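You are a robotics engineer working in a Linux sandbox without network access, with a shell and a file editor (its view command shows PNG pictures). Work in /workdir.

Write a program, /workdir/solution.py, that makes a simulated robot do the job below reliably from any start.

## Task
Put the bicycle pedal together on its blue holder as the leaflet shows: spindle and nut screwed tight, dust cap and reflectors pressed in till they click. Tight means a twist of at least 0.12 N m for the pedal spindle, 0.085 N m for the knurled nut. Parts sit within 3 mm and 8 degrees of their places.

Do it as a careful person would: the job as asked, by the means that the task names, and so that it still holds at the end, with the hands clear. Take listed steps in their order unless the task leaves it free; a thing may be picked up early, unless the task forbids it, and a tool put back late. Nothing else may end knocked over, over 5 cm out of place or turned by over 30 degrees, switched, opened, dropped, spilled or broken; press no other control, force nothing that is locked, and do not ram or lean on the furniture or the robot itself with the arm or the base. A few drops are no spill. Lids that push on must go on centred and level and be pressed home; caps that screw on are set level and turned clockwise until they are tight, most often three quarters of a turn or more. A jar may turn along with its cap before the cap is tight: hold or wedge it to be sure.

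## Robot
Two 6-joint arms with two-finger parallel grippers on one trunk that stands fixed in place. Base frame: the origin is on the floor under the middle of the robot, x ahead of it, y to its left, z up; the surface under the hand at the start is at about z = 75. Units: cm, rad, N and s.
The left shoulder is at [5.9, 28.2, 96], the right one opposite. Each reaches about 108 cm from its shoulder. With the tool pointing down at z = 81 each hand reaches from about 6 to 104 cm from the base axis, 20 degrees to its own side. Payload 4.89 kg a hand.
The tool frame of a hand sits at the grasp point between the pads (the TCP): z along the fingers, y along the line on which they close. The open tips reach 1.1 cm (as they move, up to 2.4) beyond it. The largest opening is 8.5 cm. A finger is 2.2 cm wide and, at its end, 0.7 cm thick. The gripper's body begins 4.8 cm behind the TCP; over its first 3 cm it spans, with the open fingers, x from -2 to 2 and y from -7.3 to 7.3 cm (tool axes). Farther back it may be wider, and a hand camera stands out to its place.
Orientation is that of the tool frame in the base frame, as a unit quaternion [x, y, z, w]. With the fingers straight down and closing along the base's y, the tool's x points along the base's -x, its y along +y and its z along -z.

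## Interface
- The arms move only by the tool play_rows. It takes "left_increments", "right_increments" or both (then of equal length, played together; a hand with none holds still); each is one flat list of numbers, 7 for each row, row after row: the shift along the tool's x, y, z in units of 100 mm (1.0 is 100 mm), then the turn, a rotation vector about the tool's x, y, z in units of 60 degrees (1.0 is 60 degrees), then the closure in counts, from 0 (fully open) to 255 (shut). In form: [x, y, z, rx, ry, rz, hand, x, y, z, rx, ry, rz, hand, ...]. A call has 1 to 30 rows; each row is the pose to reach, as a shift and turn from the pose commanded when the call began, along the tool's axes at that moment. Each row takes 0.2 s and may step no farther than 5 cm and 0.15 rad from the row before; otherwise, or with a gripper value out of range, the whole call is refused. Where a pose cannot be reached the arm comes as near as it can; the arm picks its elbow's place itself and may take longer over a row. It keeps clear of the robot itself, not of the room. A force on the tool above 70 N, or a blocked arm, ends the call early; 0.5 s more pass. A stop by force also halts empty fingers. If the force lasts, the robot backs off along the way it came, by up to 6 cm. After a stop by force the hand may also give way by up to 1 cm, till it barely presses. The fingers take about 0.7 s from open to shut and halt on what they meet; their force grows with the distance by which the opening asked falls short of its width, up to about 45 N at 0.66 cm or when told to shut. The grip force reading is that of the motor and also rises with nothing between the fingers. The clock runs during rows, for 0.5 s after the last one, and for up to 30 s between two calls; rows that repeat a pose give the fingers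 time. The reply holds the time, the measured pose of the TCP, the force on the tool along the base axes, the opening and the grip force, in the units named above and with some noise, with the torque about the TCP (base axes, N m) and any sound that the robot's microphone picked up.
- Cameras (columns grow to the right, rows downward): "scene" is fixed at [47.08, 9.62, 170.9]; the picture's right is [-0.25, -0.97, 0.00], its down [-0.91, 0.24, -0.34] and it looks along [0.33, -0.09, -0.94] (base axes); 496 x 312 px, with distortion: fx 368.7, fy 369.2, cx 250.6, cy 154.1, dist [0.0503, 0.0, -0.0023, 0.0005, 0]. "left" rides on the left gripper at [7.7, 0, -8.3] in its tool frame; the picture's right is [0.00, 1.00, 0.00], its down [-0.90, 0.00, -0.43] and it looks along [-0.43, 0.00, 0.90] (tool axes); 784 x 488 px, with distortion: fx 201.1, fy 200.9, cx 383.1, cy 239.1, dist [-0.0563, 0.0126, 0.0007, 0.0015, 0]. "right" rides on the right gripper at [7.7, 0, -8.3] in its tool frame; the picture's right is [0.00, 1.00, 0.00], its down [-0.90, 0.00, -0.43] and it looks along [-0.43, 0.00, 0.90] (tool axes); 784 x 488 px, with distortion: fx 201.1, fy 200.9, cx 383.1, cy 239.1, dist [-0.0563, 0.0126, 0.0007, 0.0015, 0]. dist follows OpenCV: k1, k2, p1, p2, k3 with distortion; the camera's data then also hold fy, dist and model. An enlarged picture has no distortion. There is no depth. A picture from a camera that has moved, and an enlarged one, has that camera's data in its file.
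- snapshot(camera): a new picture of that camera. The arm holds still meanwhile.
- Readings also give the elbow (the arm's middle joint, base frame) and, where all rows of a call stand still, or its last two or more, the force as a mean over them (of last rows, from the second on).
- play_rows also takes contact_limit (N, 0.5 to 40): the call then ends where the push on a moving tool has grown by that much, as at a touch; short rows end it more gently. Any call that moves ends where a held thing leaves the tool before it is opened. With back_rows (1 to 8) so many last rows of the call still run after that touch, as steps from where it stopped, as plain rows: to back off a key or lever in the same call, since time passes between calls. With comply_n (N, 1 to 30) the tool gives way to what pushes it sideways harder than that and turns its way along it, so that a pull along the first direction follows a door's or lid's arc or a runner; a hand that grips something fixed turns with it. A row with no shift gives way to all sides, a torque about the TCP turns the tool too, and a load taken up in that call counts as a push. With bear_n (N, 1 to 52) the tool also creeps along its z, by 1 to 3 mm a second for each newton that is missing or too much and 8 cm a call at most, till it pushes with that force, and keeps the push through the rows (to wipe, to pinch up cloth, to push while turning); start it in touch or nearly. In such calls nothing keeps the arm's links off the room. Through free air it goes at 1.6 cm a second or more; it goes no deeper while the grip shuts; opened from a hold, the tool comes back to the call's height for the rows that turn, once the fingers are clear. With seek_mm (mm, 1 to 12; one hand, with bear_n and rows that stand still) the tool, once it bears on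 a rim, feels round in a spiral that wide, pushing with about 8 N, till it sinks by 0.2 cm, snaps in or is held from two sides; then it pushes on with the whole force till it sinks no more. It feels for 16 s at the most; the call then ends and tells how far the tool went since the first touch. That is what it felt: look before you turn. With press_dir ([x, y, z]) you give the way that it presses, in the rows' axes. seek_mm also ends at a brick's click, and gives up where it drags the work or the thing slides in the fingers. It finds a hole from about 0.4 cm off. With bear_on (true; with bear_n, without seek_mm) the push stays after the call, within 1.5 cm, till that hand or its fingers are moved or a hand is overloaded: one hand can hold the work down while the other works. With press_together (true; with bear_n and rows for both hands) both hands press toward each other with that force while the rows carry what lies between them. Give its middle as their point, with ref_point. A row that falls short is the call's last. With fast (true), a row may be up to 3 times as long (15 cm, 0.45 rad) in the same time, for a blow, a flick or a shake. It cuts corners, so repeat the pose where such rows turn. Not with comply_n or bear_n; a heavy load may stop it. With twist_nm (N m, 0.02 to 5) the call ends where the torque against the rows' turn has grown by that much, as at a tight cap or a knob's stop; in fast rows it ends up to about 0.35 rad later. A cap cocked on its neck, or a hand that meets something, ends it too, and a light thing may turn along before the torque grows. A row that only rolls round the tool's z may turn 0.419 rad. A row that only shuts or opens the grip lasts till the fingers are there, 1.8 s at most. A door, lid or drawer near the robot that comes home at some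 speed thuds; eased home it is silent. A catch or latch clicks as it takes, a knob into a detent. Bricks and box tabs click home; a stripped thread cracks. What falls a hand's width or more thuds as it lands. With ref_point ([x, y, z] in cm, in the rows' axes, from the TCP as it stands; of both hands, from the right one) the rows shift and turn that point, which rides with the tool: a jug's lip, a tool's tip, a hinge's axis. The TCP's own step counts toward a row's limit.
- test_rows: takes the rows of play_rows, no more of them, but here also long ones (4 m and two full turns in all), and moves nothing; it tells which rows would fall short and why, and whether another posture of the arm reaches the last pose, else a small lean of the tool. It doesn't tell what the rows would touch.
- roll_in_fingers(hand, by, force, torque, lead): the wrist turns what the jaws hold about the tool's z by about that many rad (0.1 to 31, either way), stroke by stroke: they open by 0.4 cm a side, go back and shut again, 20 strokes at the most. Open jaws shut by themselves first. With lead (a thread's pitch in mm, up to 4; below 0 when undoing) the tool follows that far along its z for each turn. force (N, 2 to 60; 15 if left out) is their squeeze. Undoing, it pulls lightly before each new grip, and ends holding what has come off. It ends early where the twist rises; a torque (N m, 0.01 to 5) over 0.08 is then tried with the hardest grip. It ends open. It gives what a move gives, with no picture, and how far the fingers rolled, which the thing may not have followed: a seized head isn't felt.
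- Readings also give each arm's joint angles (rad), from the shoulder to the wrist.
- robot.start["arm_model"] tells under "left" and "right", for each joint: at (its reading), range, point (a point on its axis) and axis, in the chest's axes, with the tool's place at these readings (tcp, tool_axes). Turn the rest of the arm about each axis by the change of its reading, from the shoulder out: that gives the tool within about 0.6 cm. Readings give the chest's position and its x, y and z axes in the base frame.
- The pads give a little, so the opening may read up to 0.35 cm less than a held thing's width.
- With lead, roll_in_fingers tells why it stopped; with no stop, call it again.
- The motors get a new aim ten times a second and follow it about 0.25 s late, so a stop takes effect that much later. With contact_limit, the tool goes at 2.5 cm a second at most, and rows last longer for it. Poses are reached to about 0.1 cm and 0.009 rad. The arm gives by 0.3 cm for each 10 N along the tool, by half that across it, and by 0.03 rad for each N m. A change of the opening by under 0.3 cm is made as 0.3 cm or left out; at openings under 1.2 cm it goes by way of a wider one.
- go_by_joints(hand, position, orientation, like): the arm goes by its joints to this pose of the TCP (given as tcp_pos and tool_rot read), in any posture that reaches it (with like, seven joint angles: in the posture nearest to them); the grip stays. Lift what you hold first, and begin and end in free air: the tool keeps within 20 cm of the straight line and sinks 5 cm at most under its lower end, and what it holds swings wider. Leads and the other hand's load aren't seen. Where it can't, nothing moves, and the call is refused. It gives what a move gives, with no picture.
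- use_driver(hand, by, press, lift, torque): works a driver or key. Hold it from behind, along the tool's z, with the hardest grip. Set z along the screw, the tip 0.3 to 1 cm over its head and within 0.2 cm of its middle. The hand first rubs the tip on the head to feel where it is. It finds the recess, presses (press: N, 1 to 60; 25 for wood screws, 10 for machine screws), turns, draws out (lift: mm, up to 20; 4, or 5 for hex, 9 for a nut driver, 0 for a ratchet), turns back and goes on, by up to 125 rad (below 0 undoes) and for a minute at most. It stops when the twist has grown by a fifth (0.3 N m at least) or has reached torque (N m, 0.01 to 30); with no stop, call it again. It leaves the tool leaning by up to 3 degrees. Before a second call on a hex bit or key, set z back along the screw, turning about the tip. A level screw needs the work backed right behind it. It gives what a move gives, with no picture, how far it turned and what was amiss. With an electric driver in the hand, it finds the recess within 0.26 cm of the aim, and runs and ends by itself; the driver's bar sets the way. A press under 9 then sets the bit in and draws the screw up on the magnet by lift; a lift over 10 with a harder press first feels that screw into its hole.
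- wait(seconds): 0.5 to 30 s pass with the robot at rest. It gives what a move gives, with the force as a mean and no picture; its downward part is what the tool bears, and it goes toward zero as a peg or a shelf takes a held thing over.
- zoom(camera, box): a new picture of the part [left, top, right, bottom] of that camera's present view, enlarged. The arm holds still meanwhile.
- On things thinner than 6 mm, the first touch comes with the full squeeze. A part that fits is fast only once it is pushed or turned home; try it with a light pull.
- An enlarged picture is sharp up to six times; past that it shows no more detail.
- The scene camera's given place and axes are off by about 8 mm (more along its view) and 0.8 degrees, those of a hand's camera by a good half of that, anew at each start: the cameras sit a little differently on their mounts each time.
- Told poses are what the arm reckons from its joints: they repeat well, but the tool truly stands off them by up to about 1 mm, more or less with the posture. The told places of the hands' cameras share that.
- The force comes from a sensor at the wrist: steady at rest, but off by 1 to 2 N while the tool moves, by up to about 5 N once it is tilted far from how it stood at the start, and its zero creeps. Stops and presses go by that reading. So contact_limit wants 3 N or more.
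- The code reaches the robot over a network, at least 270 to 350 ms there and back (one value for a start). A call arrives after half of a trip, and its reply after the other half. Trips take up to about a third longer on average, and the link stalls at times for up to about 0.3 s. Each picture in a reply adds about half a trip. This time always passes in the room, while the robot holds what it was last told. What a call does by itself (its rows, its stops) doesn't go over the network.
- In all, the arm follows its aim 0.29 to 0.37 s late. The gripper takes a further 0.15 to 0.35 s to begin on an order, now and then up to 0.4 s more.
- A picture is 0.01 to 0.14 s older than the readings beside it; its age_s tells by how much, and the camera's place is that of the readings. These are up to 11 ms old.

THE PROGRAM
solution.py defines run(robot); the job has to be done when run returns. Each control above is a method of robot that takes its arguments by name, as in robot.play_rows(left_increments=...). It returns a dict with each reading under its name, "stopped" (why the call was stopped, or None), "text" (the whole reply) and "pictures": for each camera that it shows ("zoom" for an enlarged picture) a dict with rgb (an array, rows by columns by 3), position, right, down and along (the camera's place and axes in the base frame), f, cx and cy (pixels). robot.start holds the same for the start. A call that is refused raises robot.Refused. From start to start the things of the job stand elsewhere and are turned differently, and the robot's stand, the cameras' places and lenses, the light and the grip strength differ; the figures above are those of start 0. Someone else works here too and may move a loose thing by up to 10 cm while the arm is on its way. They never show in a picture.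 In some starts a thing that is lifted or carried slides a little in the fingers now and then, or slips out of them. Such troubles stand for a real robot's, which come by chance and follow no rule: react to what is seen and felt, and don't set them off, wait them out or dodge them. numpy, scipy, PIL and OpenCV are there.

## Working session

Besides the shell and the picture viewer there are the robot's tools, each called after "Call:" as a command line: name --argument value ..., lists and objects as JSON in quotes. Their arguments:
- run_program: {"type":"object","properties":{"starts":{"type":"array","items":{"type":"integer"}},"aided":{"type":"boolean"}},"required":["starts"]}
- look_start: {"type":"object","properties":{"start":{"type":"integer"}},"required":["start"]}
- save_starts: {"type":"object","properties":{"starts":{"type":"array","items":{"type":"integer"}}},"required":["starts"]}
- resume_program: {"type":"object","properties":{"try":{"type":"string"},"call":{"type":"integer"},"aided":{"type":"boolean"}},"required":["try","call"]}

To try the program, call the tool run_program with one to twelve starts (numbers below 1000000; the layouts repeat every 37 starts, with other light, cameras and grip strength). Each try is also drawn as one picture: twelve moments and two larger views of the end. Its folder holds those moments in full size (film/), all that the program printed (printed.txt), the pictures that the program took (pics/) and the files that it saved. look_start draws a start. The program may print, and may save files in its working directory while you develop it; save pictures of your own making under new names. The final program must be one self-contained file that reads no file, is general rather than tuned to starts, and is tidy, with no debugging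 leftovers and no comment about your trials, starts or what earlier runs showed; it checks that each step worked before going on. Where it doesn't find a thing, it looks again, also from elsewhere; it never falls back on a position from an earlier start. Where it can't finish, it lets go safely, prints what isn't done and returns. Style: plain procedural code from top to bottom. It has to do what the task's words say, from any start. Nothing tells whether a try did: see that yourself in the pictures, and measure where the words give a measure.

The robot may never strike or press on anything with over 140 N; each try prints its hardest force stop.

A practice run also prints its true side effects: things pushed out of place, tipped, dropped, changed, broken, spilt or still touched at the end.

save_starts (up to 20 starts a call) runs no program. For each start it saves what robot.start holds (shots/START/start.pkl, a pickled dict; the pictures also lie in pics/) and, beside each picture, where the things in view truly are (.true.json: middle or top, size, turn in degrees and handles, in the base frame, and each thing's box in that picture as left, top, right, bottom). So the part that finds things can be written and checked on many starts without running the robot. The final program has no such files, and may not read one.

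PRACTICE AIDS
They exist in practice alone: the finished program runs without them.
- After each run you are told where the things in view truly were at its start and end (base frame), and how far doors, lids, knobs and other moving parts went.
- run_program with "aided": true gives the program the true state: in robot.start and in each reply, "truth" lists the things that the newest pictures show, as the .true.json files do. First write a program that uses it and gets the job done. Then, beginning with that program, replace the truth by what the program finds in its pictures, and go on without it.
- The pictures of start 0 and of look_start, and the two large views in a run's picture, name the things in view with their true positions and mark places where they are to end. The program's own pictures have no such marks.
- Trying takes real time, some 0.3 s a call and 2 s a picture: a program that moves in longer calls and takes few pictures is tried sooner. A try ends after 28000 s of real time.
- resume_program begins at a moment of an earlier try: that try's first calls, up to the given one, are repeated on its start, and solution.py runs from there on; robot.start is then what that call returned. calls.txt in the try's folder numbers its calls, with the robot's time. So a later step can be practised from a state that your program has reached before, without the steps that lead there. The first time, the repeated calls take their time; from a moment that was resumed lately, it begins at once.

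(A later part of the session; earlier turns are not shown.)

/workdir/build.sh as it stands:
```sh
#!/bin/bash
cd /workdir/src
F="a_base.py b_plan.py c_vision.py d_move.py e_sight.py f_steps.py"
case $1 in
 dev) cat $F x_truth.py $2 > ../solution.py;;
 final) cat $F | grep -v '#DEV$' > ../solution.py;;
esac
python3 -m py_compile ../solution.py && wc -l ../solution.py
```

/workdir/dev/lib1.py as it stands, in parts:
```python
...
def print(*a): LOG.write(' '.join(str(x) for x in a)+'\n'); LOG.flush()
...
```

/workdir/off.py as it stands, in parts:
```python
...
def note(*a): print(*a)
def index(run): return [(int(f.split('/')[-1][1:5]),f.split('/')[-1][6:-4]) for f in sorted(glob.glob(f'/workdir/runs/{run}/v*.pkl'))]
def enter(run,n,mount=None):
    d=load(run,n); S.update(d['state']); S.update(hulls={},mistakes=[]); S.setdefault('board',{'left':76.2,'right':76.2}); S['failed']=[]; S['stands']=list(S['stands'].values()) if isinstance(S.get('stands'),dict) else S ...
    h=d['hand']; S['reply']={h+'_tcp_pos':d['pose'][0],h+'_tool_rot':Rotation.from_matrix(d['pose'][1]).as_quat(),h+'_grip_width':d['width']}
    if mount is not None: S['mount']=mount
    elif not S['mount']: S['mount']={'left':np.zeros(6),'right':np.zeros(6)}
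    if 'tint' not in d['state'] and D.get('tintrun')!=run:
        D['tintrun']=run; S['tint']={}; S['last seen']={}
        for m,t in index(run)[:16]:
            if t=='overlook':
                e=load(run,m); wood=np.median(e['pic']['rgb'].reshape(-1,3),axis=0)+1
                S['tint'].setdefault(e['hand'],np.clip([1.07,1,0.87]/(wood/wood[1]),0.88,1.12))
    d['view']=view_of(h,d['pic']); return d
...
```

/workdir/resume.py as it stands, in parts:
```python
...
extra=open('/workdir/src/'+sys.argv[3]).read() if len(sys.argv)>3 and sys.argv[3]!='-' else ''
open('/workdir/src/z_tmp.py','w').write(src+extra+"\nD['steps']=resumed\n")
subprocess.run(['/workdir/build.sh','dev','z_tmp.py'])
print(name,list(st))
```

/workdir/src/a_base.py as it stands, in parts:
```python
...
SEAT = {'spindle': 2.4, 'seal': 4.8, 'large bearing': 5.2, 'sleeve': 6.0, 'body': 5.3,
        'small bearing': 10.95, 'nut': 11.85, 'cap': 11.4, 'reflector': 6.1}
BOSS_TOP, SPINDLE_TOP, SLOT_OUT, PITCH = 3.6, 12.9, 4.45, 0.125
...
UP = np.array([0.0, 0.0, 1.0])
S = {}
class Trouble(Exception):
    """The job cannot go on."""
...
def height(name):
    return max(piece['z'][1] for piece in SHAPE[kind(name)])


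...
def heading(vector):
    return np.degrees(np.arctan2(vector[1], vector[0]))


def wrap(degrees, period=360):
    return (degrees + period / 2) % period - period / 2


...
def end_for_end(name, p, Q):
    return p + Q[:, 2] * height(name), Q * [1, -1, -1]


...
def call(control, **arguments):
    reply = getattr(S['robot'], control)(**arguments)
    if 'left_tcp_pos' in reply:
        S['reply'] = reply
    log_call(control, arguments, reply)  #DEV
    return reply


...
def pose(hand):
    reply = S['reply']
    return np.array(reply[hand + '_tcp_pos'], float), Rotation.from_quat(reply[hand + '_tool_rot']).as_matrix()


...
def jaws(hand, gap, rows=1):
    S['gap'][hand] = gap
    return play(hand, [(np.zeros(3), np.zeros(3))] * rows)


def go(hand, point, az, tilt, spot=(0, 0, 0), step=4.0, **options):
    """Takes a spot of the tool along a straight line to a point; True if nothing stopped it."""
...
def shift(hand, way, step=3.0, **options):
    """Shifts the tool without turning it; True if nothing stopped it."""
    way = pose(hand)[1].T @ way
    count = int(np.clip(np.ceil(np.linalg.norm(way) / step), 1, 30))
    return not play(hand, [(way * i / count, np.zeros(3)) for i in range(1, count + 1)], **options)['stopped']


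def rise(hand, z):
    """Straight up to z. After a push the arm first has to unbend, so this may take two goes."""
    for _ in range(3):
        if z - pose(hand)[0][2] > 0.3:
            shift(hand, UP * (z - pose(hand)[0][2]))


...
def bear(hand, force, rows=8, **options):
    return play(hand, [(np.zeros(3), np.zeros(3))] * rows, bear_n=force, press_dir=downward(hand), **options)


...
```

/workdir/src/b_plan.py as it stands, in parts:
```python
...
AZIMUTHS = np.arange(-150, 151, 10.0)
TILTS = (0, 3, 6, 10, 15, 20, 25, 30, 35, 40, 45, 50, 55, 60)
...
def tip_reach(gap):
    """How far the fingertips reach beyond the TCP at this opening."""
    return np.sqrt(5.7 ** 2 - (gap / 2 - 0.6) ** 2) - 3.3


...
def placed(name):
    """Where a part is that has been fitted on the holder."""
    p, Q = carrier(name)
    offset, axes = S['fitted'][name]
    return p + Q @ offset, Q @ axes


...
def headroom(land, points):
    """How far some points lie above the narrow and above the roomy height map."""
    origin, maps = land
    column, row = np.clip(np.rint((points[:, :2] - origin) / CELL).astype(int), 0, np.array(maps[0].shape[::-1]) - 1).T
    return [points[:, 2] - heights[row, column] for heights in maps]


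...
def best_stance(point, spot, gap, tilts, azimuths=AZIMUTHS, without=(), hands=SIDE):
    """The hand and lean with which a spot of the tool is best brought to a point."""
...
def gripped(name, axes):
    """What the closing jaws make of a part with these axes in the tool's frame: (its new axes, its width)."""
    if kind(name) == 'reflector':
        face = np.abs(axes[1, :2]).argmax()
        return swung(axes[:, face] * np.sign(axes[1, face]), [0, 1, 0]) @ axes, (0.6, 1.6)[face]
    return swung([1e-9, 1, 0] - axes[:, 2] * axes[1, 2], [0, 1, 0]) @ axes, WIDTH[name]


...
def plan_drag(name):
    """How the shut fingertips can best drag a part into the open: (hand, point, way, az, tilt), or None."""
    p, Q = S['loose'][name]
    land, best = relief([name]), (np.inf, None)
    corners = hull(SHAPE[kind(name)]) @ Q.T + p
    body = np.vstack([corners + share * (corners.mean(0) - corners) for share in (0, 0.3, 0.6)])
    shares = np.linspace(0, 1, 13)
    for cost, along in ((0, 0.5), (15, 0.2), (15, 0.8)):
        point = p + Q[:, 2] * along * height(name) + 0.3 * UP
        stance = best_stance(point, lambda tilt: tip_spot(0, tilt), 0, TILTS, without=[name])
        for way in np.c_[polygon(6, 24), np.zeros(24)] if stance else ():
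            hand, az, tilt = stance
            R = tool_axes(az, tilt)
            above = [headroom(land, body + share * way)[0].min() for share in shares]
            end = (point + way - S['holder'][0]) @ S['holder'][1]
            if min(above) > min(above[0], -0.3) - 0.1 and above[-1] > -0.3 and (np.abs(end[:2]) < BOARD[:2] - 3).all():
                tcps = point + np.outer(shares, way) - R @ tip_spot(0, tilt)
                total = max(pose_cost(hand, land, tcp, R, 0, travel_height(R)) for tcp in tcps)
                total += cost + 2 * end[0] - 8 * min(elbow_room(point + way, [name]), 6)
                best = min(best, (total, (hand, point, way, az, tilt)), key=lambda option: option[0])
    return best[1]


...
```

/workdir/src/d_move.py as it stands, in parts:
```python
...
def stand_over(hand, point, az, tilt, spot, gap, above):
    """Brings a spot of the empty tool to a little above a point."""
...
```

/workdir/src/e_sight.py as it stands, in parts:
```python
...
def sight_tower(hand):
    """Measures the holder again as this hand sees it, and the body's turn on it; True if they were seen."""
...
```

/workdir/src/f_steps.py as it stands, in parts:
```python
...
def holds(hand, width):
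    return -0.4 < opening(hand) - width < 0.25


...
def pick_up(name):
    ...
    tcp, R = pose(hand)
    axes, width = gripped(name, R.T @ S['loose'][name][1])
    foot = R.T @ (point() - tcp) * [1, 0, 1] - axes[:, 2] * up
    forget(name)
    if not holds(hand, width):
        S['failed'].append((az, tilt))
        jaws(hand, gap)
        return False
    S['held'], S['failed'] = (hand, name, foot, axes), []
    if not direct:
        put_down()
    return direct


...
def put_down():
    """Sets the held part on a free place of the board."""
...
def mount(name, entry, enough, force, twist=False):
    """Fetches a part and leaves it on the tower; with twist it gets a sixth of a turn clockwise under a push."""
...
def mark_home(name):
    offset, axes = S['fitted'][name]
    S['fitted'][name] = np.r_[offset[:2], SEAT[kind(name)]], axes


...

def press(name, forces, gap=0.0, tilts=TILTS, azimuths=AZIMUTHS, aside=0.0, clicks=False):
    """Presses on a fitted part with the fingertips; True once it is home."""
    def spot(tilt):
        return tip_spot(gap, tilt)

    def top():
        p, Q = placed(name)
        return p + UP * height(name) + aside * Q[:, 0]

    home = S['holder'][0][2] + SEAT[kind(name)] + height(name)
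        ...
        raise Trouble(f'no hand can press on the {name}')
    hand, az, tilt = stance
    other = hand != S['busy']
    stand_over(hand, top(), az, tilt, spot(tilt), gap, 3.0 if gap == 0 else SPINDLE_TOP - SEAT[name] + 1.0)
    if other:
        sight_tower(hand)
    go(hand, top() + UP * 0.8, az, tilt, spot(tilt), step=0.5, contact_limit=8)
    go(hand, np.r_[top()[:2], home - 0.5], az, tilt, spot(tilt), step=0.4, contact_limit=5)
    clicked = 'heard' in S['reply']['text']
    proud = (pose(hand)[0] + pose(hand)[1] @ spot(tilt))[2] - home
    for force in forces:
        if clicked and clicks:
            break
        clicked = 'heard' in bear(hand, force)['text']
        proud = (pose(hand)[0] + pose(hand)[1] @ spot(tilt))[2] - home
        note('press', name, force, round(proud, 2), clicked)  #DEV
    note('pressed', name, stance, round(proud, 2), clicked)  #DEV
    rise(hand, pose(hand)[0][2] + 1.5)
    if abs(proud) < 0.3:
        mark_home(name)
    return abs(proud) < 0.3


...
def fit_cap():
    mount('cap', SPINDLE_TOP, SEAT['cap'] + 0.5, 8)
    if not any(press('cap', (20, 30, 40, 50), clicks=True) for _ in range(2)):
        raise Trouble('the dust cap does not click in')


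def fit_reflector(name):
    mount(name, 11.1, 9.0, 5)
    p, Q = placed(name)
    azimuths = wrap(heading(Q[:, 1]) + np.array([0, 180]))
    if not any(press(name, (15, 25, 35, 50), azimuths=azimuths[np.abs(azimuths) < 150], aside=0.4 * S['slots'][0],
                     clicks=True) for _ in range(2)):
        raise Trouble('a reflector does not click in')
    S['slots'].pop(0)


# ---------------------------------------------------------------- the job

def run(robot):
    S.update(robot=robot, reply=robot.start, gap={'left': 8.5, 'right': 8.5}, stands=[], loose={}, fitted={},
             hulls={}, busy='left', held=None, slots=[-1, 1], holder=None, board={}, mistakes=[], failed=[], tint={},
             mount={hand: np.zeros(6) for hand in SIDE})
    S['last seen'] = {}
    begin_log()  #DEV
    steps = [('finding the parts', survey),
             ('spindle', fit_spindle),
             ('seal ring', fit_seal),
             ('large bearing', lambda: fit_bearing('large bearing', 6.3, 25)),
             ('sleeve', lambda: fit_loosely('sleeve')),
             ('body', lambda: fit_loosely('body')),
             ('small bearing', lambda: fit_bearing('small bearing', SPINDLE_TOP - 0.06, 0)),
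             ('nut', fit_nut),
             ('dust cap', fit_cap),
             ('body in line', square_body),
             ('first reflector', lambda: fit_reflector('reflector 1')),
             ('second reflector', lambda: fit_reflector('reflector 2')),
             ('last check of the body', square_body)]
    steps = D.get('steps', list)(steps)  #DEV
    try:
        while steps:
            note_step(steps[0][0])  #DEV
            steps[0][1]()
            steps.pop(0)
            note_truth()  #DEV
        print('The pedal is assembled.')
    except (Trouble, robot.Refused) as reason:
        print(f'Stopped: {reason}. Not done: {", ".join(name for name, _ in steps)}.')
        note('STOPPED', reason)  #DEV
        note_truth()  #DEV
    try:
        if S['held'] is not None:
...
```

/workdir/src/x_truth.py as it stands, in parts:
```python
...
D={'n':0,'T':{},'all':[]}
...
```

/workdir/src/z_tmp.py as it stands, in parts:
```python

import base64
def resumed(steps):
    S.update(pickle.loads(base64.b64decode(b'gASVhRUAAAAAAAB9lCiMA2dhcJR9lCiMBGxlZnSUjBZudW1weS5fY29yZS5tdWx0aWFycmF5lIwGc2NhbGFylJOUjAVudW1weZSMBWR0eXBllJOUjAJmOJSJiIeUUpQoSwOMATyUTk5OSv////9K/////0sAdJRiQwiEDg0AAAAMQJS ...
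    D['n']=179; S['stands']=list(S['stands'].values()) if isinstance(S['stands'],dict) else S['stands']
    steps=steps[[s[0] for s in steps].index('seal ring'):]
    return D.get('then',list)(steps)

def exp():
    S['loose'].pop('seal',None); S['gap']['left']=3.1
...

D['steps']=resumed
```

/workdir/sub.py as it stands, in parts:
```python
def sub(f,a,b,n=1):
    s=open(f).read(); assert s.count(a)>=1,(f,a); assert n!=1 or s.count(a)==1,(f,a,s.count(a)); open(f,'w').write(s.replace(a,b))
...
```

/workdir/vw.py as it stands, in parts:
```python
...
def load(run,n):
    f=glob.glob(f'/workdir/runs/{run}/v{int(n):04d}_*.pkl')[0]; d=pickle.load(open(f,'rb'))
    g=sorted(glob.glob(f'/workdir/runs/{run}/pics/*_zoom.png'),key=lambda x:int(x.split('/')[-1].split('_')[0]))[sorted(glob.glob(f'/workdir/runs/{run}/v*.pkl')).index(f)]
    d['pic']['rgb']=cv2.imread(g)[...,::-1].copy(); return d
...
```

```bash
cd /workdir; cat src/c_vision.py
```

```text
# ---------------------------------------------------------------- pictures

LENS = np.array([7.69, 0, -8.365])
LENS_AXES = np.array([[0, 1, 0], [-0.9026, 0, -0.4305], [-0.4305, 0, 0.9026]]).T
CHANNEL = {'blue': 0, 'red': 1, 'yellow': 2, 'orange': 2, 'black': 3, 'grey': 4, 'steel': 5, 'robot': 6}


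def look(hand, point, radius):
    """An enlarged picture of what lies within a radius of a point."""
    p, R = pose(hand)
    x, y, depth = (point - p - R @ LENS) @ R @ LENS_AXES
    x, y = x / depth, y / depth
    square = min(x * x + y * y, 4.0)
    f = 201 * (1 - 0.0563 * square + 0.0126 * square ** 2)
    half = np.array([392, 244]) / np.clip(244 * depth / (201 * radius * np.hypot(1, y)), 1, 6)
    middle = np.clip([383 + f * x, 239 + f * y], half, [784, 488] - half)
    picture = call('zoom', camera=hand, box=[int(round(v)) for v in (*(middle - half), *(middle + half))])
    keep(hand, picture['pictures']['zoom'])  #DEV
    return view_of(hand, picture['pictures']['zoom'])


def view_of(hand, picture):
    """A picture with its camera, the gripper in it, and maps of how blue, red, yellow, dark and cool it is."""
    if hand not in S['tint']:
        wood = np.median(picture['rgb'].reshape(-1, 3), axis=0) + 1
        S['tint'][hand] = np.clip([1.07, 1, 0.87] / (wood / wood[1]), 0.88, 1.12)
    rgb = cv2.GaussianBlur((picture['rgb'] * S['tint'][hand]).astype(np.float32), (0, 0), 0.8)
    r, g, b = rgb[..., 0], rgb[..., 1], rgb[..., 2]
    cool = (b - r) / (b + r + 12)
    hues = [(cool - 0.06) / 0.3, ((r - g) / (r + g + 12) - 0.2) / 0.3, (-cool - 0.22) / 0.28]
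    maps = np.dstack([np.clip(m, 0, 1) for m in hues] + [-np.log(rgb.max(-1) + 12) / 0.55, np.minimum(cool, 0.15) / 0.12])
    return {'hand': hand, 'rgb': rgb, 'maps': maps, 'f': picture['f'], 'middle': np.array([picture['cx'], picture['cy']]),
            'told': (np.array(picture['position']), np.array([picture[k] for k in ('right', 'down', 'along')]).T),
            'gripper': (gripper_shape(max(opening(hand), 0))[:-1], *pose(hand))}


def camera_of(view, mount=None):
    mount = S['mount'][view['hand']] if mount is None else mount
    eye, axes = view['told']
    return eye + axes @ mount[:3], axes @ Rotation.from_rotvec(mount[3:]).as_matrix()


def project(view, points, mount=None):
    eye, axes = camera_of(view, mount)
    q = ((points - eye).reshape(-1, 3) @ axes).reshape(np.shape(points))
    return view['f'] * q[..., :2] / np.maximum(q[..., 2:], 0.5) + view['middle']


def pixel_size(view, point):
    eye, axes = camera_of(view)
    return (point - eye) @ axes[:, 2] / view['f']


def inside(view, pixels, border=0):
    return ((pixels >= border) & (pixels < np.array(view['rgb'].shape[1::-1]) - 1 - border)).all(-1)


# ---------------------------------------------------------------- what a shape should look like

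def circle_span(radius, origin, rays):
    a, b = (rays[:, :2] ** 2).sum(1) + 1e-12, rays[:, :2] @ origin[:2]
    square = b * b - a * (origin[:2] @ origin[:2] - radius ** 2)
    root = np.sqrt(np.maximum(square, 0))
    return np.where(square > 0, (-b - root) / a, np.inf), np.where(square > 0, (-b + root) / a, -np.inf)


def hit_distance(piece, origin, rays):
    """How far each ray goes till it meets the piece."""
    low, high = (np.array(piece['z'])[:, None] - origin[2]) / (rays[:, 2] + 1e-12)
    near, far = np.minimum(low, high), np.maximum(low, high)
    if 'radius' in piece:
        enter, leave = circle_span(piece['radius'], origin, rays)
        near, far = np.maximum(near, enter), np.minimum(far, leave)
        enter, leave = circle_span(piece['bore'], origin, rays)
        near = np.where((enter < near) & (near < leave), leave, near)
    else:
        corners = piece['corners']
        outward = (np.roll(corners, -1, 0) - corners)[:, ::-1] * [1, -1]
        slope = rays[:, :2] @ outward.T + 1e-12
        crossing = ((corners - origin[:2]) * outward).sum(1) / slope
        near = np.maximum(near, np.where(slope < 0, crossing, -np.inf).max(1))
        far = np.minimum(far, np.where(slope > 0, crossing, np.inf).min(1))
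    return np.where((0 < near) & (near < far), near, np.inf)


def edge_points(piece, eye, spacing):
    """Points along the edges of a piece, and along its outline as seen from the eye, with their directions."""
    z0, z1 = piece['z']
    lines, parts = [], []
    if 'radius' in piece:
        for radius in (piece['radius'], piece['bore']):
            around = polygon(1, max(12, int(2 * np.pi * radius / spacing)))
            for z in (z0, z1) if radius else ():
                parts.append(np.c_[radius * around, np.full(len(around), z), -around[:, 1], around[:, 0], 0 * around[:, 0]])
        if np.hypot(*eye[:2]) > piece['radius']:
            for side in (-1, 1):
                a = np.arctan2(eye[1], eye[0]) + side * np.arccos(piece['radius'] / np.hypot(*eye[:2]))
                lines.append([[piece['radius'] * np.cos(a), piece['radius'] * np.sin(a), z] for z in (z0, z1)])
    else:
        for a, b in zip(piece['corners'], np.roll(piece['corners'], -1, 0)):
            lines += [[[*a, z0], [*a, z1]], [[*a, z0], [*b, z0]], [[*a, z1], [*b, z1]]]
    for a, b in np.array(lines):
        length = np.linalg.norm(b - a)
        count = int(round(length / spacing))
        shares = (np.arange(count) + 0.5) / max(count, 1)
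        parts.append(np.c_[a + np.outer(shares, b - a), np.tile((b - a) / length, (count, 1))])
    return np.vstack(parts)


def outline(view, things, others, spacing, most=3000):
    """The visible edges of some things: points, normals in the picture, and the contrast expected at each."""
    eye, axes = camera_of(view)
    points, ways = [], []
    for shape, p, Q in things:
        local = np.vstack([edge_points(piece, (eye - p) @ Q, spacing) for piece in shape if 'blunt' not in piece])
        local = local[np.argsort(np.arange(len(local)) * 0.618034 % 1)[:most]]
        points.append(local[:, :3] @ Q.T + p)
        ways.append(local[:, 3:] @ Q.T)
    points, ways = np.vstack(points), np.vstack(ways)
    pixels = project(view, points)
    normals = (project(view, points + 0.01 * ways) - pixels)[:, ::-1] * [1, -1]
    normals /= np.linalg.norm(normals, axis=1, keepdims=True) + 1e-12
    probes = np.vstack([pixels, pixels - normals, pixels + normals])
    rays = np.c_[(probes - view['middle']) / view['f'], np.ones(len(probes))] @ axes.T
    depth, channel = np.full(len(rays), np.inf), np.full(len(rays), CHANNEL['steel'])
    for shape, p, Q in things + others + [view['gripper']]:
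        for piece in shape:
            distance = hit_distance(piece, (eye - p) @ Q, rays @ Q)
            channel[distance < depth] = CHANNEL[piece['colour']]
            depth = np.minimum(depth, distance)
    seen = inside(view, pixels, 4) & (depth[:len(points)] > (points - eye) @ axes[:, 2] - 0.03)
    _, before, after = channel.reshape(3, -1)
    sign = np.sign(after - before)
    channel = np.where(sign == 0, CHANNEL['black'], np.minimum(before, after))
    weight = np.where(sign == 0, np.array([0, 0.15, 0.15, 0.15, 0.3, 0.5, 0])[before], 1.0)
    seen &= (weight > 0) & ((channel < CHANNEL['black']) | (np.maximum(before, after) < CHANNEL['robot']))
    return {'points': points[seen], 'normals': normals[seen], 'channel': channel[seen], 'sign': sign[seen],
            'weight': weight[seen]}


def blurred(view, blur):
    blur = max(1, int(round(blur)))
    if blur not in view:
        view[blur] = cv2.GaussianBlur(view['maps'], (0, 0), 0.6 * blur) if blur > 1 else view['maps']
    return view[blur], blur


def contrast(view, edges, pixels, blur):
    """How well the picture shows the expected contrast across each edge point at these pixels, from -1 to 1."""
    maps, blur = blurred(view, blur)
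    sides = []
    for side in (-1, 1):
        spots = np.rint(pixels + side * (blur + 0.5) * edges['normals']).astype(int)
        sides.append(maps[np.clip(spots[..., 1], 0, maps.shape[0] - 1), np.clip(spots[..., 0], 0, maps.shape[1] - 1),
                          edges['channel']])
    step = sides[0] - sides[1]
    return np.clip(np.where(edges['sign'] == 0, np.abs(step), step * edges['sign']), -1, 1)


def agreement(view, edges, points, blur):
    """The mean contrast along the edges, were they at these points."""
    return contrast(view, edges, project(view, points), blur) @ edges['weight'] / (edges['weight'].sum() + 3)


def matches(view, edges, reach):
    """For each edge point the pixel on its normal where the picture's edge lies, and how clear that is."""
    pixels = project(view, edges['points'])
    offsets = np.arange(-reach - 1.5, reach + 1.6, 0.5)
    spots = pixels + offsets[:, None, None] * edges['normals']
    values = map_coordinates(view['maps'], [spots[..., 1], spots[..., 0], np.broadcast_to(edges['channel'], spots.shape[:2])],
                             order=1, mode='nearest')
    step = values[:-6] - values[6:]
    step = np.where(edges['sign'] == 0, np.abs(step), step * edges['sign'])
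    offsets = offsets[3:-3, None]
    peak = (step * (1 - 0.5 * (offsets / reach) ** 2)).argmax(0)
    near = np.maximum(step, 0) ** 3 * (np.abs(offsets - offsets[peak, 0]) <= 1.5)
    shift_by = (near * offsets).sum(0) / (near.sum(0) + 1e-9)
    clear = np.clip(2 * step[peak, np.arange(len(peak))] - 0.1, 0, 1) * edges['weight']
    return pixels + shift_by[:, None] * edges['normals'], clear


# ---------------------------------------------------------------- fitting shapes to pictures

def displace(points, pivot, frame, change):
    """Points moved by changes of (x, y, z in cm; turns about x, y, z in degrees) in a frame through a pivot."""
    change = np.atleast_2d(change)
    turns = Rotation.from_rotvec(np.radians(change[:, 3:]) @ frame.T).as_matrix()
    return (points - pivot) @ turns.transpose(0, 2, 1) + (pivot + change[:, :3] @ frame.T)[:, None]


def fit(views, things, others, pivot, leeway, frame=np.eye(3), most=3000):
    """Moves things, as one and within a leeway, till their edges lie on those in the pictures.

    Gives their new places and a score from 0 (not there) to about 1.
    """
    leeway = np.array(leeway, float)
    free = leeway > 0
    pixel = np.mean([pixel_size(view, pivot) for view in views])
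    size = max(np.linalg.norm(hull(shape) @ Q.T + p - pivot, axis=1).max() for shape, p, Q in things)
    unit = np.r_[np.full(3, pixel), np.full(3, np.degrees(pixel / size))]

    def apply(change):
        origin_and_axes = [displace(np.vstack([p, p + Q.T]), pivot, frame, change)[0] for _, p, Q in things]
        return [(thing[0], rows[0], (rows[1:] - rows[0]).T) for thing, rows in zip(things, origin_and_axes)]

    def outlines(spacing):
        each = [(view, outline(view, things, others, spacing, most)) for view in views]
        return [(view, edges) for view, edges in each if len(edges['points']) >= 12]

    span = leeway / unit
    while span.max() > 3:
        blur = 2.0
        while np.prod(2 * np.ceil(span / (1.5 * blur)) + 1) > 4000:
            blur *= 1.2
        ticks = [np.linspace(-s, s, 2 * int(np.ceil(s / (1.5 * blur))) + 1) for s in span]
        changes = np.stack(np.meshgrid(*ticks), -1).reshape(-1, 6) * unit
        scores = sum(agreement(view, edges, displace(edges['points'], pivot, frame, changes), blur)
                     for view, edges in outlines(max(0.04 * size, 6 * pixel))) / len(views)
        best = changes[np.argmax(scores - 0.01 * ((changes[:, free] / leeway[free]) ** 2).sum(1))]
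        things, pivot = apply(best), pivot + frame @ best[:3]
        span = np.minimum(span, min(2.5 * blur, 0.6 * span.max())) * (blur > 2)
    for reach in (4, 3, 2):
        rows = [np.zeros((0, 2 + free.sum()))]
        for view, edges in outlines(max(0.015 * size, 4 * pixel)):
            targets, clear = matches(view, edges, reach)
            moved_to = project(view, displace(edges['points'], pivot, frame, np.vstack([np.zeros(6), np.diag(unit)[free]])))
            rows.append(np.c_[clear, ((targets - moved_to[0]) * edges['normals']).sum(1),
                              ((moved_to[1:] - moved_to[0]) * edges['normals']).sum(2).T])
        rows = np.vstack(rows)
        clear, misses, slopes = rows[:, 0], rows[:, 1], rows[:, 2:]
        amounts = np.zeros(free.sum())
        for _ in range(5):
            weights = clear / (1 + ((misses - slopes @ amounts) / (0.4 * reach)) ** 2)
            amounts = np.linalg.solve(slopes.T * weights @ slopes + 0.1 * np.eye(free.sum()), slopes.T * weights @ misses)
        change = amounts @ np.diag(unit)[free]
        things, pivot = apply(change), pivot + frame @ change[:3]
    scores = [agreement(view, edges, edges['points'], max(1, 0.03 / pixel))
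              for view, edges in outlines(max(0.015 * size, 4 * pixel))]
    return [thing[1:] for thing in things], sum(scores) / max(len(scores), 0.67 * len(views))


def calibrate(hand, views):
    """Finds how the hand's camera really sits, and where the holder is, from views of the holder."""
    for leeway in ((2.2, 2.2, 2.0, 0, 0, 6), (0.2, 0.2, 0.2, 0, 0, 1), (0.05, 0.05, 0, 0, 0, 0)):
        p, Q = S['holder']
        pairs = []
        for view in views:
            (where,), score = fit([view], [(SHAPE['holder'], p, Q)], [], p + UP * 2, leeway)
            if score > 0.4:
                edges = outline(view, [(SHAPE['holder'], *where)], [], 0.15)
                targets, clear = matches(view, edges, 2)
                local = (edges['points'] - where[0]) @ where[1]
                pairs.append((view, local, targets, edges['normals'] * (clear * (1 + (local[:, 2] > 3)))[:, None]))
        if len(pairs) < 4:
            return False

        def misses(x):
            each = [((project(view, local @ spin(x[9]).T + x[6:9], x[:6]) - targets) * normals).sum(1)
                    for view, local, targets, normals in pairs]
            return np.concatenate(each + [3 * x[:3], 200 * x[3:6]])

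        x = least_squares(misses, np.r_[S['mount'][hand], p, heading(Q[:, 0])], loss='soft_l1', x_scale='jac').x
        S['mount'][hand], S['holder'], S['board'][hand] = x[:6], (x[6:9], spin(x[9])), x[8]
    note('calibrated', hand, len(pairs), x[:3], np.degrees(x[3:6]), x[6:], round(np.std(misses(x)), 2))  #DEV
    return True


# ---------------------------------------------------------------- picking parts out of pictures

# For each thing: the colour that gives it away, the height on its axis at which that shows,
# and the scores with which it is believed from afar, from close by and on its place.
MARK = {'holder': ('blue', 2.0, 0.45, 0.4, 0.4), 'seal': ('red', 0.3, 0.5, 0.38, 0.24),
        'large bearing': ('blue', 0.8, 0.27, 0.45, 0.35), 'reflector': ('orange', 3.0, 0.58, 0.36, 0.22),
        'sleeve': ('yellow', 2.5, 0.5, 0.38, 0.19), 'small bearing': ('yellow', 0.8, 0.5, 0.45, 0.5),
        'cap': ('black', 1.0, 0.6, 0.5, 0.45), 'spindle': ('black', 1.8, 0.42, 0.29, 0.28),
        'body': ('black', 3.0, 0.38, 0.26, 0.25), 'nut': ('grey', 0.9, 0.33, 0.33, 0.25)}


def stain(view, colour):
    """Where a picture has this colour, from 0 to 1."""
    blue, red, yellow, dark, cool = view['maps'].transpose(2, 0, 1)
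    r, g, _ = view['rgb'].transpose(2, 0, 1)
    if colour == 'black':
        return np.clip(dark - np.percentile(dark, 30) - 1, 0, 1) * (g - r < 0.09 * (g + r + 12)) * (blue < 0.5)
    if colour == 'grey':
        around = cv2.medianBlur(np.clip(40 * cool + 160, 0, 255).astype(np.uint8), 71) / 40 - 4
        return np.clip(1.5 * (cool - around) - 0.3, 0, 1) * (dark < np.percentile(dark, 30) + 1.2) * (blue < 0.5)
    if colour == 'orange':
        return yellow * (red < 0.8) * np.clip(0.5 + 4 * red, 0, 1)
    return {'blue': blue, 'red': red * (red > 0.7), 'yellow': yellow * (red < 0.8) * np.clip(1 - 2 * red, 0.5, 1)}[colour]


def silhouette(view, things, wanted):
    """The pixels of the wanted pieces of some things."""
    mask = np.zeros(view['rgb'].shape[:2], np.uint8)
    for shape, p, Q in things:
        for piece in filter(wanted, shape):
            corners = project(view, piece['points'] @ Q.T + p)
            cv2.fillConvexPoly(mask, cv2.convexHull(np.rint(corners).astype(np.int32)), 1)
    return mask


def before_back_edge(points):
    """How far points lie before the board's back edge; the leaflet behind it shows pictures of the parts."""
    return BOARD[0] - (points - S['holder'][0]) @ S['holder'][1][:, 0]


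def leads(view, name, middle, half):
    """The strongest patches of a thing's colour over a level field, where no known thing accounts for them."""
    colour, mark = MARK[kind(name)][:2]
    things, wider = scenery() + [view['gripper']], np.ones((9, 9))
    known = silhouette(view, things, lambda piece: colour in ('black', 'grey') or CHANNEL[piece['colour']] == CHANNEL[colour])
    image = stain(view, colour) * (1 - cv2.dilate(known, wider))
    if name in S['last seen'] and colour in ('black', 'grey', 'blue'):
        plate = cv2.erode(silhouette(view, things, lambda piece: piece is PLATE), wider)
        upon = silhouette(view, things, lambda piece: piece['colour'] != 'blue' and piece['z'] != FENCE[0]['z'])
        image = np.maximum(image, plate * (1 - cv2.dilate(upon, wider)) * np.clip(1 - 1.5 * view['maps'][..., 0], 0, 1))
    ticks = [np.arange(-h, h, CELL) for h in half[:2]]
    cells = np.stack(np.meshgrid(*ticks, [mark]), -1)[:, :, 0] @ middle[1].T + middle[0]
    strength = cv2.remap(image.astype(np.float32), project(view, cells).astype(np.float32), None, cv2.INTER_LINEAR)
    if S['holder']:
        strength *= before_back_edge(cells) > 0.3 + 0.9 * mark * (colour in ('black', 'grey'))
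    size = {'holder': 3.0, 'body': 1.2, 'sleeve': 0.8, 'reflector': 0.8}.get(kind(name), 0.55) / CELL
    strength = cv2.GaussianBlur(strength, (0, 0), size)
    peaks = (strength == cv2.dilate(strength, np.ones((int(4 * size) | 1,) * 2))) & (strength > 0.06)
    peaks &= strength > (0.15 if name in S['last seen'] else 0.4) * (strength * peaks).max()
    return sorted(zip(strength[peaks], cells[peaks]), key=lambda lead: -lead[0])[:4]


def floor_under(hand, points):
    """Height of the table, the board or the holder's plate under some points."""
    p, Q = S['holder']
    out = np.abs((points - p) @ Q)[..., :2]
    on_plate = (out < PLATE['corners'].max(0) - 0.3).all(-1)
    return S['board'][hand] - BOARD[2] * (out > BOARD[:2] + 0.3).any(-1) + PLATE['z'][1] * on_plate


def looks(name, Q):
    """The shape that a part shows. The nut's knurl mirrors the board, unless it is turned up to the light."""
    return [tube(0.82, 0.43, 0, height(name), 'grey')] if name == 'nut' and abs(Q[2, 2]) < 0.5 else SHAPE[kind(name)]


def in_line(view, name, sighted, z, axes):
    """The place of a part's mark, were it in line with a sighted point while the part's origin is at height z."""
    eye = camera_of(view)[0]
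    return eye + (sighted - eye) * (z + axes[2, 2] * MARK[kind(name)][1] - eye[2]) / (sighted[2] - eye[2])


def size_up(view, name, sighted, z, axes, reach):
    """Fits a part that rests at a height with its mark in line with a sighted point; gives (score, place, axes)."""
    pivot = in_line(view, name, sighted, z, axes)
    p = pivot - axes[:, 2] * MARK[kind(name)][1]
    swing = 16 * (kind(name) in SYMMETRY or abs(axes[2, 2]) < 0.9)
    ((p, Q),), score = fit([view], [(looks(name, axes) + stand_of(name, p, axes), p, axes)], scenery(), pivot,
                           (reach, reach, 0, 0, 0, swing))
    ends = project(view, np.array([p, p + Q[:, 2] * height(name)]))
    return score * (0.5 + 0.5 * inside(view, ends, 8).mean()), p, Q


def standing_heights(name):
    """How high above the board an undisturbed part may stand, each height with the trust in it."""
    return [(0, 1.0)] + [(-piece['z'][0], 1.12) for piece in STAND.get(kind(name), [])[:1]]


def hunt(views, name):
    """Looks for an upright part in some pictures of the board and maps it if it shows clearly."""
    found = [(0.0, None, None)]
    for view in views:
        for strength, sighted in leads(view, name, S['holder'], BOARD):
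            for z, trust in standing_heights(name):
                for yaw in range(0, SYMMETRY.get(kind(name), 1), 30):
                    score, p, Q = size_up(view, name, sighted, S['board'][view['hand']] + z, spin(yaw),
                                          3.0 if height(name) > 4 else 1.0)
                    found.append((score * trust * (0.8 + 0.3 * strength), p, Q))
    score, p, Q = max(found, key=lambda option: option[0])
    note_hunt(name, found)  #DEV
    if score > MARK[kind(name)][2]:
        S['loose'][name] = p, Q


def attitudes(name):
    """Axes spread over all the ways in which a fallen part may stand, lean or lie."""
    k = kind(name)
    ways = [spin(yaw) * [1, s, s] for yaw in range(0, SYMMETRY.get(k, 1), 30) for s in (1, -1)[:1 + (k in ('body', 'cap'))]]
    for lean in {'body': (30, 60, 90, 120), 'cap': (30, 60, 90, 120, 150)}.get(k, (30, 60, 90)):
        for yaw in range(0, 180 if lean == 90 and k not in ONE_WAY_UP else 360, 30):
            rolls = {'reflector': (0, 90), 'body': (90,), 'spindle': (30,)}.get(k, (0,))
            ways += [spin(yaw) @ spin(lean, (0, 1, 0)) @ spin(roll) for roll in rolls]
    return ways


def make_out(views, name, sighted):
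    """Finds how a part lies near a sighted point, from views on several sides; gives (score, place, axes)."""
    hand = views[0]['hand']
    others = [thing for thing in scenery() if np.linalg.norm((thing[1] - sighted)[:2]) < 14]

    def trial(p, Q, pivot, leeway, frame, most):
        ((p, Q),), score = fit(views, [(looks(name, Q), p, Q)], others, pivot, leeway, frame, most)
        corners = hull(SHAPE[kind(name)]) @ Q.T + p
        gap = (corners[:, 2] - floor_under(hand, corners)).min()
        shown = np.mean([inside(view, project(view, corners)) for view in views])
        return score * shown * (1 - 0.6 * np.clip(-gap - 0.15, 0, 1) - 0.3 * np.clip(gap - 0.3, 0, 0.4)), p, Q

    def polish(p, Q, reach, swing, most):
        leeway = (reach, reach, reach, swing, swing, swing * (kind(name) in SYMMETRY))
        return trial(p, Q, p + Q[:, 2] * height(name) / 2, leeway, Q, most)

    def slots_match(p, Q):
        """Only the slots tell the body's two ends apart."""
        slots = [piece if abs(piece['corners'][:, 0].mean()) > 4.2 else blunt(piece) for piece in SHAPE['body']]
        return fit(views, [(slots, p, Q)], others, p, (0.02, 0.02, 0.02, 0, 0, 0))[1]

    found, reach = [], 1.2 + 0.8 * (height(name) > 4) + 1.5 * (name == 'body')
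    for floor in set(floor_under(hand, sighted + np.c_[2.5 * polygon(1, 8), np.zeros(8)])):
        for Q in attitudes(name):
            pivot = in_line(views[0], name, sighted, floor + 0.5 + depth_below(name, Q), Q)
            leeway = (reach, reach, 0.7, 0, 0, 16 * (kind(name) in SYMMETRY or abs(Q[2, 2]) < 0.9))
            found.append(trial(pivot - Q[:, 2] * MARK[kind(name)][1], Q, pivot, leeway, np.eye(3), 250))
    found.sort(key=lambda option: -option[0])
    _, p, Q = max((polish(p, Q, 0.4, 16, 400) for _, p, Q in found[:6]), key=lambda option: option[0])
    ends = [polish(p, Q, 0.15, 5, 3000), polish(*end_for_end(name, p, Q), 0.3, 5, 3000)]
    return max(ends, key=lambda end: end[0] + (slots_match(*end[1:]) if name == 'body' else 0))


def settled(hand, name, p, Q):
    """The exact place of a part that was seen about standing or lying on a flat; None if it leans on something."""
    up = Q[2]
    if kind(name) in ('body', 'reflector') or abs(up[2]) > 0.7:
        ideal = np.sign(up) * (np.abs(up) == np.abs(up).max())
    else:
        ideal = np.r_[up[:2] / np.linalg.norm(up[:2]), -0.075 * (name == 'spindle')]
    roll_shows = 0.2 if kind(name) == 'reflector' and ideal[2] == 0 else 1
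    if np.degrees(np.linalg.norm((ideal - up) * [roll_shows, roll_shows, 1])) > (5 if height(name) > 4 else 8):
        return None
    middle = p + Q[:, 2] * height(name) / 2
    Q = swung(Q @ ideal, UP) @ Q
    p = middle - Q[:, 2] * height(name) / 2
    z = floor_under(hand, middle) + depth_below(name, Q)
    return np.r_[p[:2], z if abs(z - p[2]) < 0.35 else p[2]], Q
```

```bash
cd /workdir; cat sub.py; python3 - <<'EOF'
from sub import *
sub(M,'''        S['reply'] = reply
''','''        S['reply'] = reply
    S['clicked'] |= 'heard' in reply['text'] and 'snap' in reply['text']
''')
sub(F,'''def press(name, forces, gap=0.0, tilts=TILTS, azimuths=AZIMUTHS, aside=0.0, clicks=False):
    """Presses on a fitted part with the fingertips; True once it is home."""''','''def press(name, forces, gap=0.0, tilts=TILTS, azimuths=AZIMUTHS, aside=0.0):
    """Presses on a fitted part with the fingertips, harder and harder unless it clicks; True if it is then down."""''')
sub(F,'''    clicked = 'heard' in S['reply']['text']
    proud = (pose(hand)[0] + pose(hand)[1] @ spot(tilt))[2] - home
    for force in forces:
        if clicked and clicks:
            break
        clicked = 'heard' in bear(hand, force)['text']
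        proud = (pose(hand)[0] + pose(hand)[1] @ spot(tilt))[2] - home
        note('press', name, force, round(proud, 2), clicked)  #DEV
    note('pressed', name, stance, round(proud, 2), clicked)  #DEV
    rise(hand, pose(hand)[0][2] + 1.5)
    if abs(proud) < 0.3:
        mark_home(name)
    return abs(proud) < 0.3
''','''    for force in forces:
        if not S['clicked']:
            bear(hand, force)
            note('press', name, force, round((pose(hand)[0] + pose(hand)[1] @ spot(tilt))[2] - home, 2))  #DEV
    proud = (pose(hand)[0] + pose(hand)[1] @ spot(tilt))[2] - home
    note('pressed', name, stance, round(proud, 2), S['clicked'])  #DEV
    rise(hand, pose(hand)[0][2] + 1.5)
    if -0.45 < proud < 0.3:
        mark_home(name)
    return -0.45 < proud < 0.3
''')
sub(F,'''    mount('cap', SPINDLE_TOP, SEAT['cap'] + 0.5, 8)
    if not any(press('cap', (20, 30, 40, 50), clicks=True) for _ in range(2)):
        raise Trouble('the dust cap does not click in')


def fit_reflector(name):
    mount(name, 11.1, 9.0, 5)
    p, Q = placed(name)
    azimuths = wrap(heading(Q[:, 1]) + np.array([0, 180]))
    if not any(press(name, (15, 25, 35, 50), azimuths=azimuths[np.abs(azimuths) < 150], aside=0.4 * S['slots'][0],
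                     clicks=True) for _ in range(2)):
        raise Trouble('a reflector does not click in')
    S['slots'].pop(0)
''','''    mount('cap', SPINDLE_TOP, SEAT['cap'] + 0.5, 8)
    if not any(press('cap', (20, 30, 40, 50)) and S['clicked'] for _ in range(3)):
        raise Trouble('the dust cap does not click in')


def fit_reflector(name):
    """A reflector's ends look alike, but it clicks in only one way up."""
    for _ in range(7):
        if name not in S['fitted']:
            mount(name, 11.1, 9.0, 5)
        azimuths = wrap(heading(placed(name)[1][:, 1]) + np.array([0, 180]))
        press(name, (15, 25, 35, 50), azimuths=azimuths[np.abs(azimuths) < 150], aside=0.4 * S['slots'][0])
        if S['clicked']:
            mark_home(name)
            S['slots'].pop(0)
            return
        turn_over(name)
    raise Trouble('a reflector does not click in')


def turn_over(name):
    """Draws a reflector out of its slot by its free corner and lays it down, to be taken by the other end."""
    def corner():
        p, Q = placed(name)
        return p + Q @ [0.1 * S['slots'][0], 0, height(name) - 0.45]

    gap, spot = 2.0, np.array([0, 0, tip_reach(2.0)])
    inward = heading(placed(name)[1][:, 0] * -S['slots'][0])
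    stances = (best_stance(corner(), lambda tilt: spot, gap, [tilt], [az], ['body', name])
               for az, tilt in ((inward, 50), (wrap(inward + 180), -50), (inward, 45), (wrap(inward + 180), -45)))
    stance = next(filter(None, stances), None)
    note('TURN OVER', name, stance)  #DEV
    if stance is None:
        return
    hand, az, tilt = stance
    stand_over(hand, corner(), az, tilt, spot, gap, 3.0)
    sight_tower(hand)
    go(hand, corner(), az, tilt, spot + [0, 0, 0.6], step=0.5, contact_limit=4)
    go(hand, corner(), az, tilt, spot - [0, 0, 0.2], step=0.1, contact_limit=3)
    jaws(hand, 0)
    (tcp, R), (p, Q) = pose(hand), end_for_end(name, *placed(name))
    axes, width = gripped(name, R.T @ Q)
    if not (holds(hand, width) and shift(hand, 4.5 * UP, step=0.3, contact_limit=6)):
        jaws(hand, gap + 0.6)
        return
    del S['fitted'][name]
    S['held'] = hand, name, R.T @ (p - tcp), axes
    put_down()
    S['top end'][name] = pose(hand)[1] @ axes[:, 2]
''')
sub(F,'''    S['held'], S['failed'] = (hand, name, foot, axes), []
''','''    S['held'], S['failed'], S['top end'] = (hand, name, foot, axes), [], {}
''')
sub(F,'''    S['last seen'] = {}
''','''    S.update({'last seen': {}, 'top end': {}, 'clicked': False})
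''')
sub(F,'''            steps[0][1]()
''','''            S['clicked'] = False
            steps[0][1]()
''')
sub(B,'''    ways = []
    for where in ends:
''','''    ends = [end for end in ends if end[1][:, 2] @ S['top end'].get(name, np.zeros(3)) > -0.5] or ends
    ways = []
    for where in ends:
''')
s=open(B).read().replace("    body = np.vstack([corners + share","    bulk = np.vstack([corners + share").replace("headroom(land, body + share * way)","headroom(land, bulk + share * way)"); open(B,'w').write(s)
EOF
sed -i "s/S\['failed'\]=\[\];/S['failed']=[]; S.setdefault('top end',{});/" off.py
grep -n '=====' runs/036_start8[12]/log.txt | tail -3;  grep -n '=====' runs/036_start81/log.txt | tail -2; tail -4 runs/036_start81/calls.txt | cut -c1-150; grep -n '^ *83[1-4]' runs/036_start81/calls.txt | cut -c1-150
```

```text
def sub(f,a,b,n=1):
    s=open(f).read(); assert s.count(a)>=1,(f,a); assert n!=1 or s.count(a)==1,(f,a,s.count(a)); open(f,'w').write(s.replace(a,b))
A,B,C,M,E,F=['/workdir/src/'+x for x in ('a_base.py','b_plan.py','c_vision.py','d_move.py','e_sight.py','f_steps.py')]
runs/036_start82/log.txt:158:#396 t=773 ===== body in line
runs/036_start82/log.txt:166:#410 t=795 ===== first reflector
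runs/036_start82/log.txt:221:#530 t=1113 ===== second reflector
171:#389 t=746 ===== first reflector
259:#640 t=1569 ===== second reflector
855 2179.9 s play_rows
856 2180.2 s snapshot
857 2181.5 s play_rows
858 2185.3 s play_rows
831:831 2135.2 s play_rows
832:832 2135.5 s zoom
833:833 2139.7 s play_rows
834:834 2140.9 s play_rowsTraceback (most recent call last):
  File "<stdin>", line 2, in <module>
  File "/workdir/sub.py", line 2, in sub
    s=open(f).read(); assert s.count(a)>=1,(f,a); assert n!=1 or s.count(a)==1,(f,a,s.count(a)); open(f,'w').write(s.replace(a,b))
                             ^^^^^^^^^^^^^
AssertionError: ('/workdir/src/d_move.py', "        S['reply'] = reply\n")
```

```bash
cd /workdir; python3 - <<'EOF'
from sub import *
sub(A,'''        S['reply'] = reply
''','''        S['reply'] = reply
    S['clicked'] |= 'heard' in reply['text'] and 'snap' in reply['text']
''')
sub(F,'''def press(name, forces, gap=0.0, tilts=TILTS, azimuths=AZIMUTHS, aside=0.0, clicks=False):
    """Presses on a fitted part with the fingertips; True once it is home."""''','''def press(name, forces, gap=0.0, tilts=TILTS, azimuths=AZIMUTHS, aside=0.0):
    """Presses on a fitted part with the fingertips, harder and harder unless it clicks; True if it is then down."""''')
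sub(F,'''    clicked = 'heard' in S['reply']['text']
    proud = (pose(hand)[0] + pose(hand)[1] @ spot(tilt))[2] - home
    for force in forces:
        if clicked and clicks:
            break
        clicked = 'heard' in bear(hand, force)['text']
        proud = (pose(hand)[0] + pose(hand)[1] @ spot(tilt))[2] - home
        note('press', name, force, round(proud, 2), clicked)  #DEV
    note('pressed', name, stance, round(proud, 2), clicked)  #DEV
    rise(hand, pose(hand)[0][2] + 1.5)
    if abs(proud) < 0.3:
        mark_home(name)
    return abs(proud) < 0.3
''','''    for force in forces:
        if not S['clicked']:
            bear(hand, force)
            note('press', name, force, round((pose(hand)[0] + pose(hand)[1] @ spot(tilt))[2] - home, 2))  #DEV
    proud = (pose(hand)[0] + pose(hand)[1] @ spot(tilt))[2] - home
    note('pressed', name, stance, round(proud, 2), S['clicked'])  #DEV
    rise(hand, pose(hand)[0][2] + 1.5)
    if -0.45 < proud < 0.3:
        mark_home(name)
    return -0.45 < proud < 0.3
''')
sub(F,'''    mount('cap', SPINDLE_TOP, SEAT['cap'] + 0.5, 8)
    if not any(press('cap', (20, 30, 40, 50), clicks=True) for _ in range(2)):
        raise Trouble('the dust cap does not click in')


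def fit_reflector(name):
    mount(name, 11.1, 9.0, 5)
    p, Q = placed(name)
    azimuths = wrap(heading(Q[:, 1]) + np.array([0, 180]))
    if not any(press(name, (15, 25, 35, 50), azimuths=azimuths[np.abs(azimuths) < 150], aside=0.4 * S['slots'][0],
                     clicks=True) for _ in range(2)):
        raise Trouble('a reflector does not click in')
    S['slots'].pop(0)
''','''    mount('cap', SPINDLE_TOP, SEAT['cap'] + 0.5, 8)
    if not any(press('cap', (20, 30, 40, 50)) and S['clicked'] for _ in range(3)):
        raise Trouble('the dust cap does not click in')


def fit_reflector(name):
    """A reflector's ends look alike, but it clicks in only one way up."""
    for _ in range(7):
        if name not in S['fitted']:
            mount(name, 11.1, 9.0, 5)
        azimuths = wrap(heading(placed(name)[1][:, 1]) + np.array([0, 180]))
        press(name, (15, 25, 35, 50), azimuths=azimuths[np.abs(azimuths) < 150], aside=0.4 * S['slots'][0])
        if S['clicked']:
            mark_home(name)
            S['slots'].pop(0)
            return
        turn_over(name)
    raise Trouble('a reflector does not click in')


def turn_over(name):
    """Draws a reflector out of its slot by its free corner and lays it down, to be taken by the other end."""
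    def corner():
        p, Q = placed(name)
        return p + Q @ [0.1 * S['slots'][0], 0, height(name) - 0.45]

    gap, spot = 2.0, np.array([0, 0, tip_reach(2.0)])
    inward = heading(placed(name)[1][:, 0] * -S['slots'][0])
    stances = (best_stance(corner(), lambda tilt: spot, gap, [tilt], [az], ['body', name])
               for az, tilt in ((inward, 50), (wrap(inward + 180), -50), (inward, 45), (wrap(inward + 180), -45)))
    stance = next(filter(None, stances), None)
    note('TURN OVER', name, stance)  #DEV
    if stance is None:
        return
    hand, az, tilt = stance
    stand_over(hand, corner(), az, tilt, spot, gap, 3.0)
    sight_tower(hand)
    go(hand, corner(), az, tilt, spot + [0, 0, 0.6], step=0.5, contact_limit=4)
    go(hand, corner(), az, tilt, spot - [0, 0, 0.2], step=0.1, contact_limit=3)
    jaws(hand, 0)
    (tcp, R), (p, Q) = pose(hand), end_for_end(name, *placed(name))
    axes, width = gripped(name, R.T @ Q)
    if not (holds(hand, width) and shift(hand, 4.5 * UP, step=0.3, contact_limit=6)):
        jaws(hand, gap + 0.6)
        return
    del S['fitted'][name]
    S['held'] = hand, name, R.T @ (p - tcp), axes
    put_down()
    S['top end'][name] = pose(hand)[1] @ axes[:, 2]
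''')
sub(F,'''    S['held'], S['failed'] = (hand, name, foot, axes), []
''','''    S['held'], S['failed'], S['top end'] = (hand, name, foot, axes), [], {}
''')
sub(F,'''    S['last seen'] = {}
''','''    S.update({'last seen': {}, 'top end': {}, 'clicked': False})
''')
sub(F,'''            steps[0][1]()
''','''            S['clicked'] = False
            steps[0][1]()
''')
sub(B,'''    ways = []
    for where in ends:
''','''    ends = [end for end in ends if end[1][:, 2] @ S['top end'].get(name, np.zeros(3)) > -0.5] or ends
    ways = []
    for where in ends:
''')
s=open(B).read().replace("    body = np.vstack([corners + share","    bulk = np.vstack([corners + share").replace("headroom(land, body + share * way)","headroom(land, bulk + share * way)"); open(B,'w').write(s)
EOF
python3 - <<'EOF'
import pickle,glob
d=pickle.load(open(glob.glob('/workdir/runs/036_start81/v0832*')[0],'rb')); print(d['state']['fitted'].keys(), d['state']['slots'], d['state']['held'])
EOF
cat > resume2.py <<'EOF'
# usage: resume2.py RUN CALL STEP vN [extra]  -> state from picture vN, continuing at named step
import sys,pickle,base64,subprocess,glob
run,n,name,v=sys.argv[1],int(sys.argv[2]),sys.argv[3],int(sys.argv[4])
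st=pickle.load(open(glob.glob(f'/workdir/runs/{run}/v{v:04d}_*.pkl')[0],'rb'))['state']
src=f'''
import base64
def resumed(steps):
    S.update(pickle.loads(base64.b64decode({base64.b64encode(pickle.dumps(st))!r})))
    D['n']={n}
    steps=steps[[s[0] for s in steps].index({name!r}):]
    return D.get('then',list)(steps)
'''
extra=open('/workdir/src/'+sys.argv[5]).read() if len(sys.argv)>5 else ''
open('/workdir/src/z_tmp.py','w').write(src+extra+"\nD['steps']=resumed\n")
subprocess.run(['/workdir/build.sh','dev','z_tmp.py'])
EOF
python3 resume2.py 036_start81 832 'second reflector' 832
```

```text
dict_keys(['spindle', 'seal', 'large bearing', 'sleeve', 'body', 'small bearing', 'nut', 'cap', 'reflector 1', 'reflector 2']) [1] None
1937 ../solution.py
```

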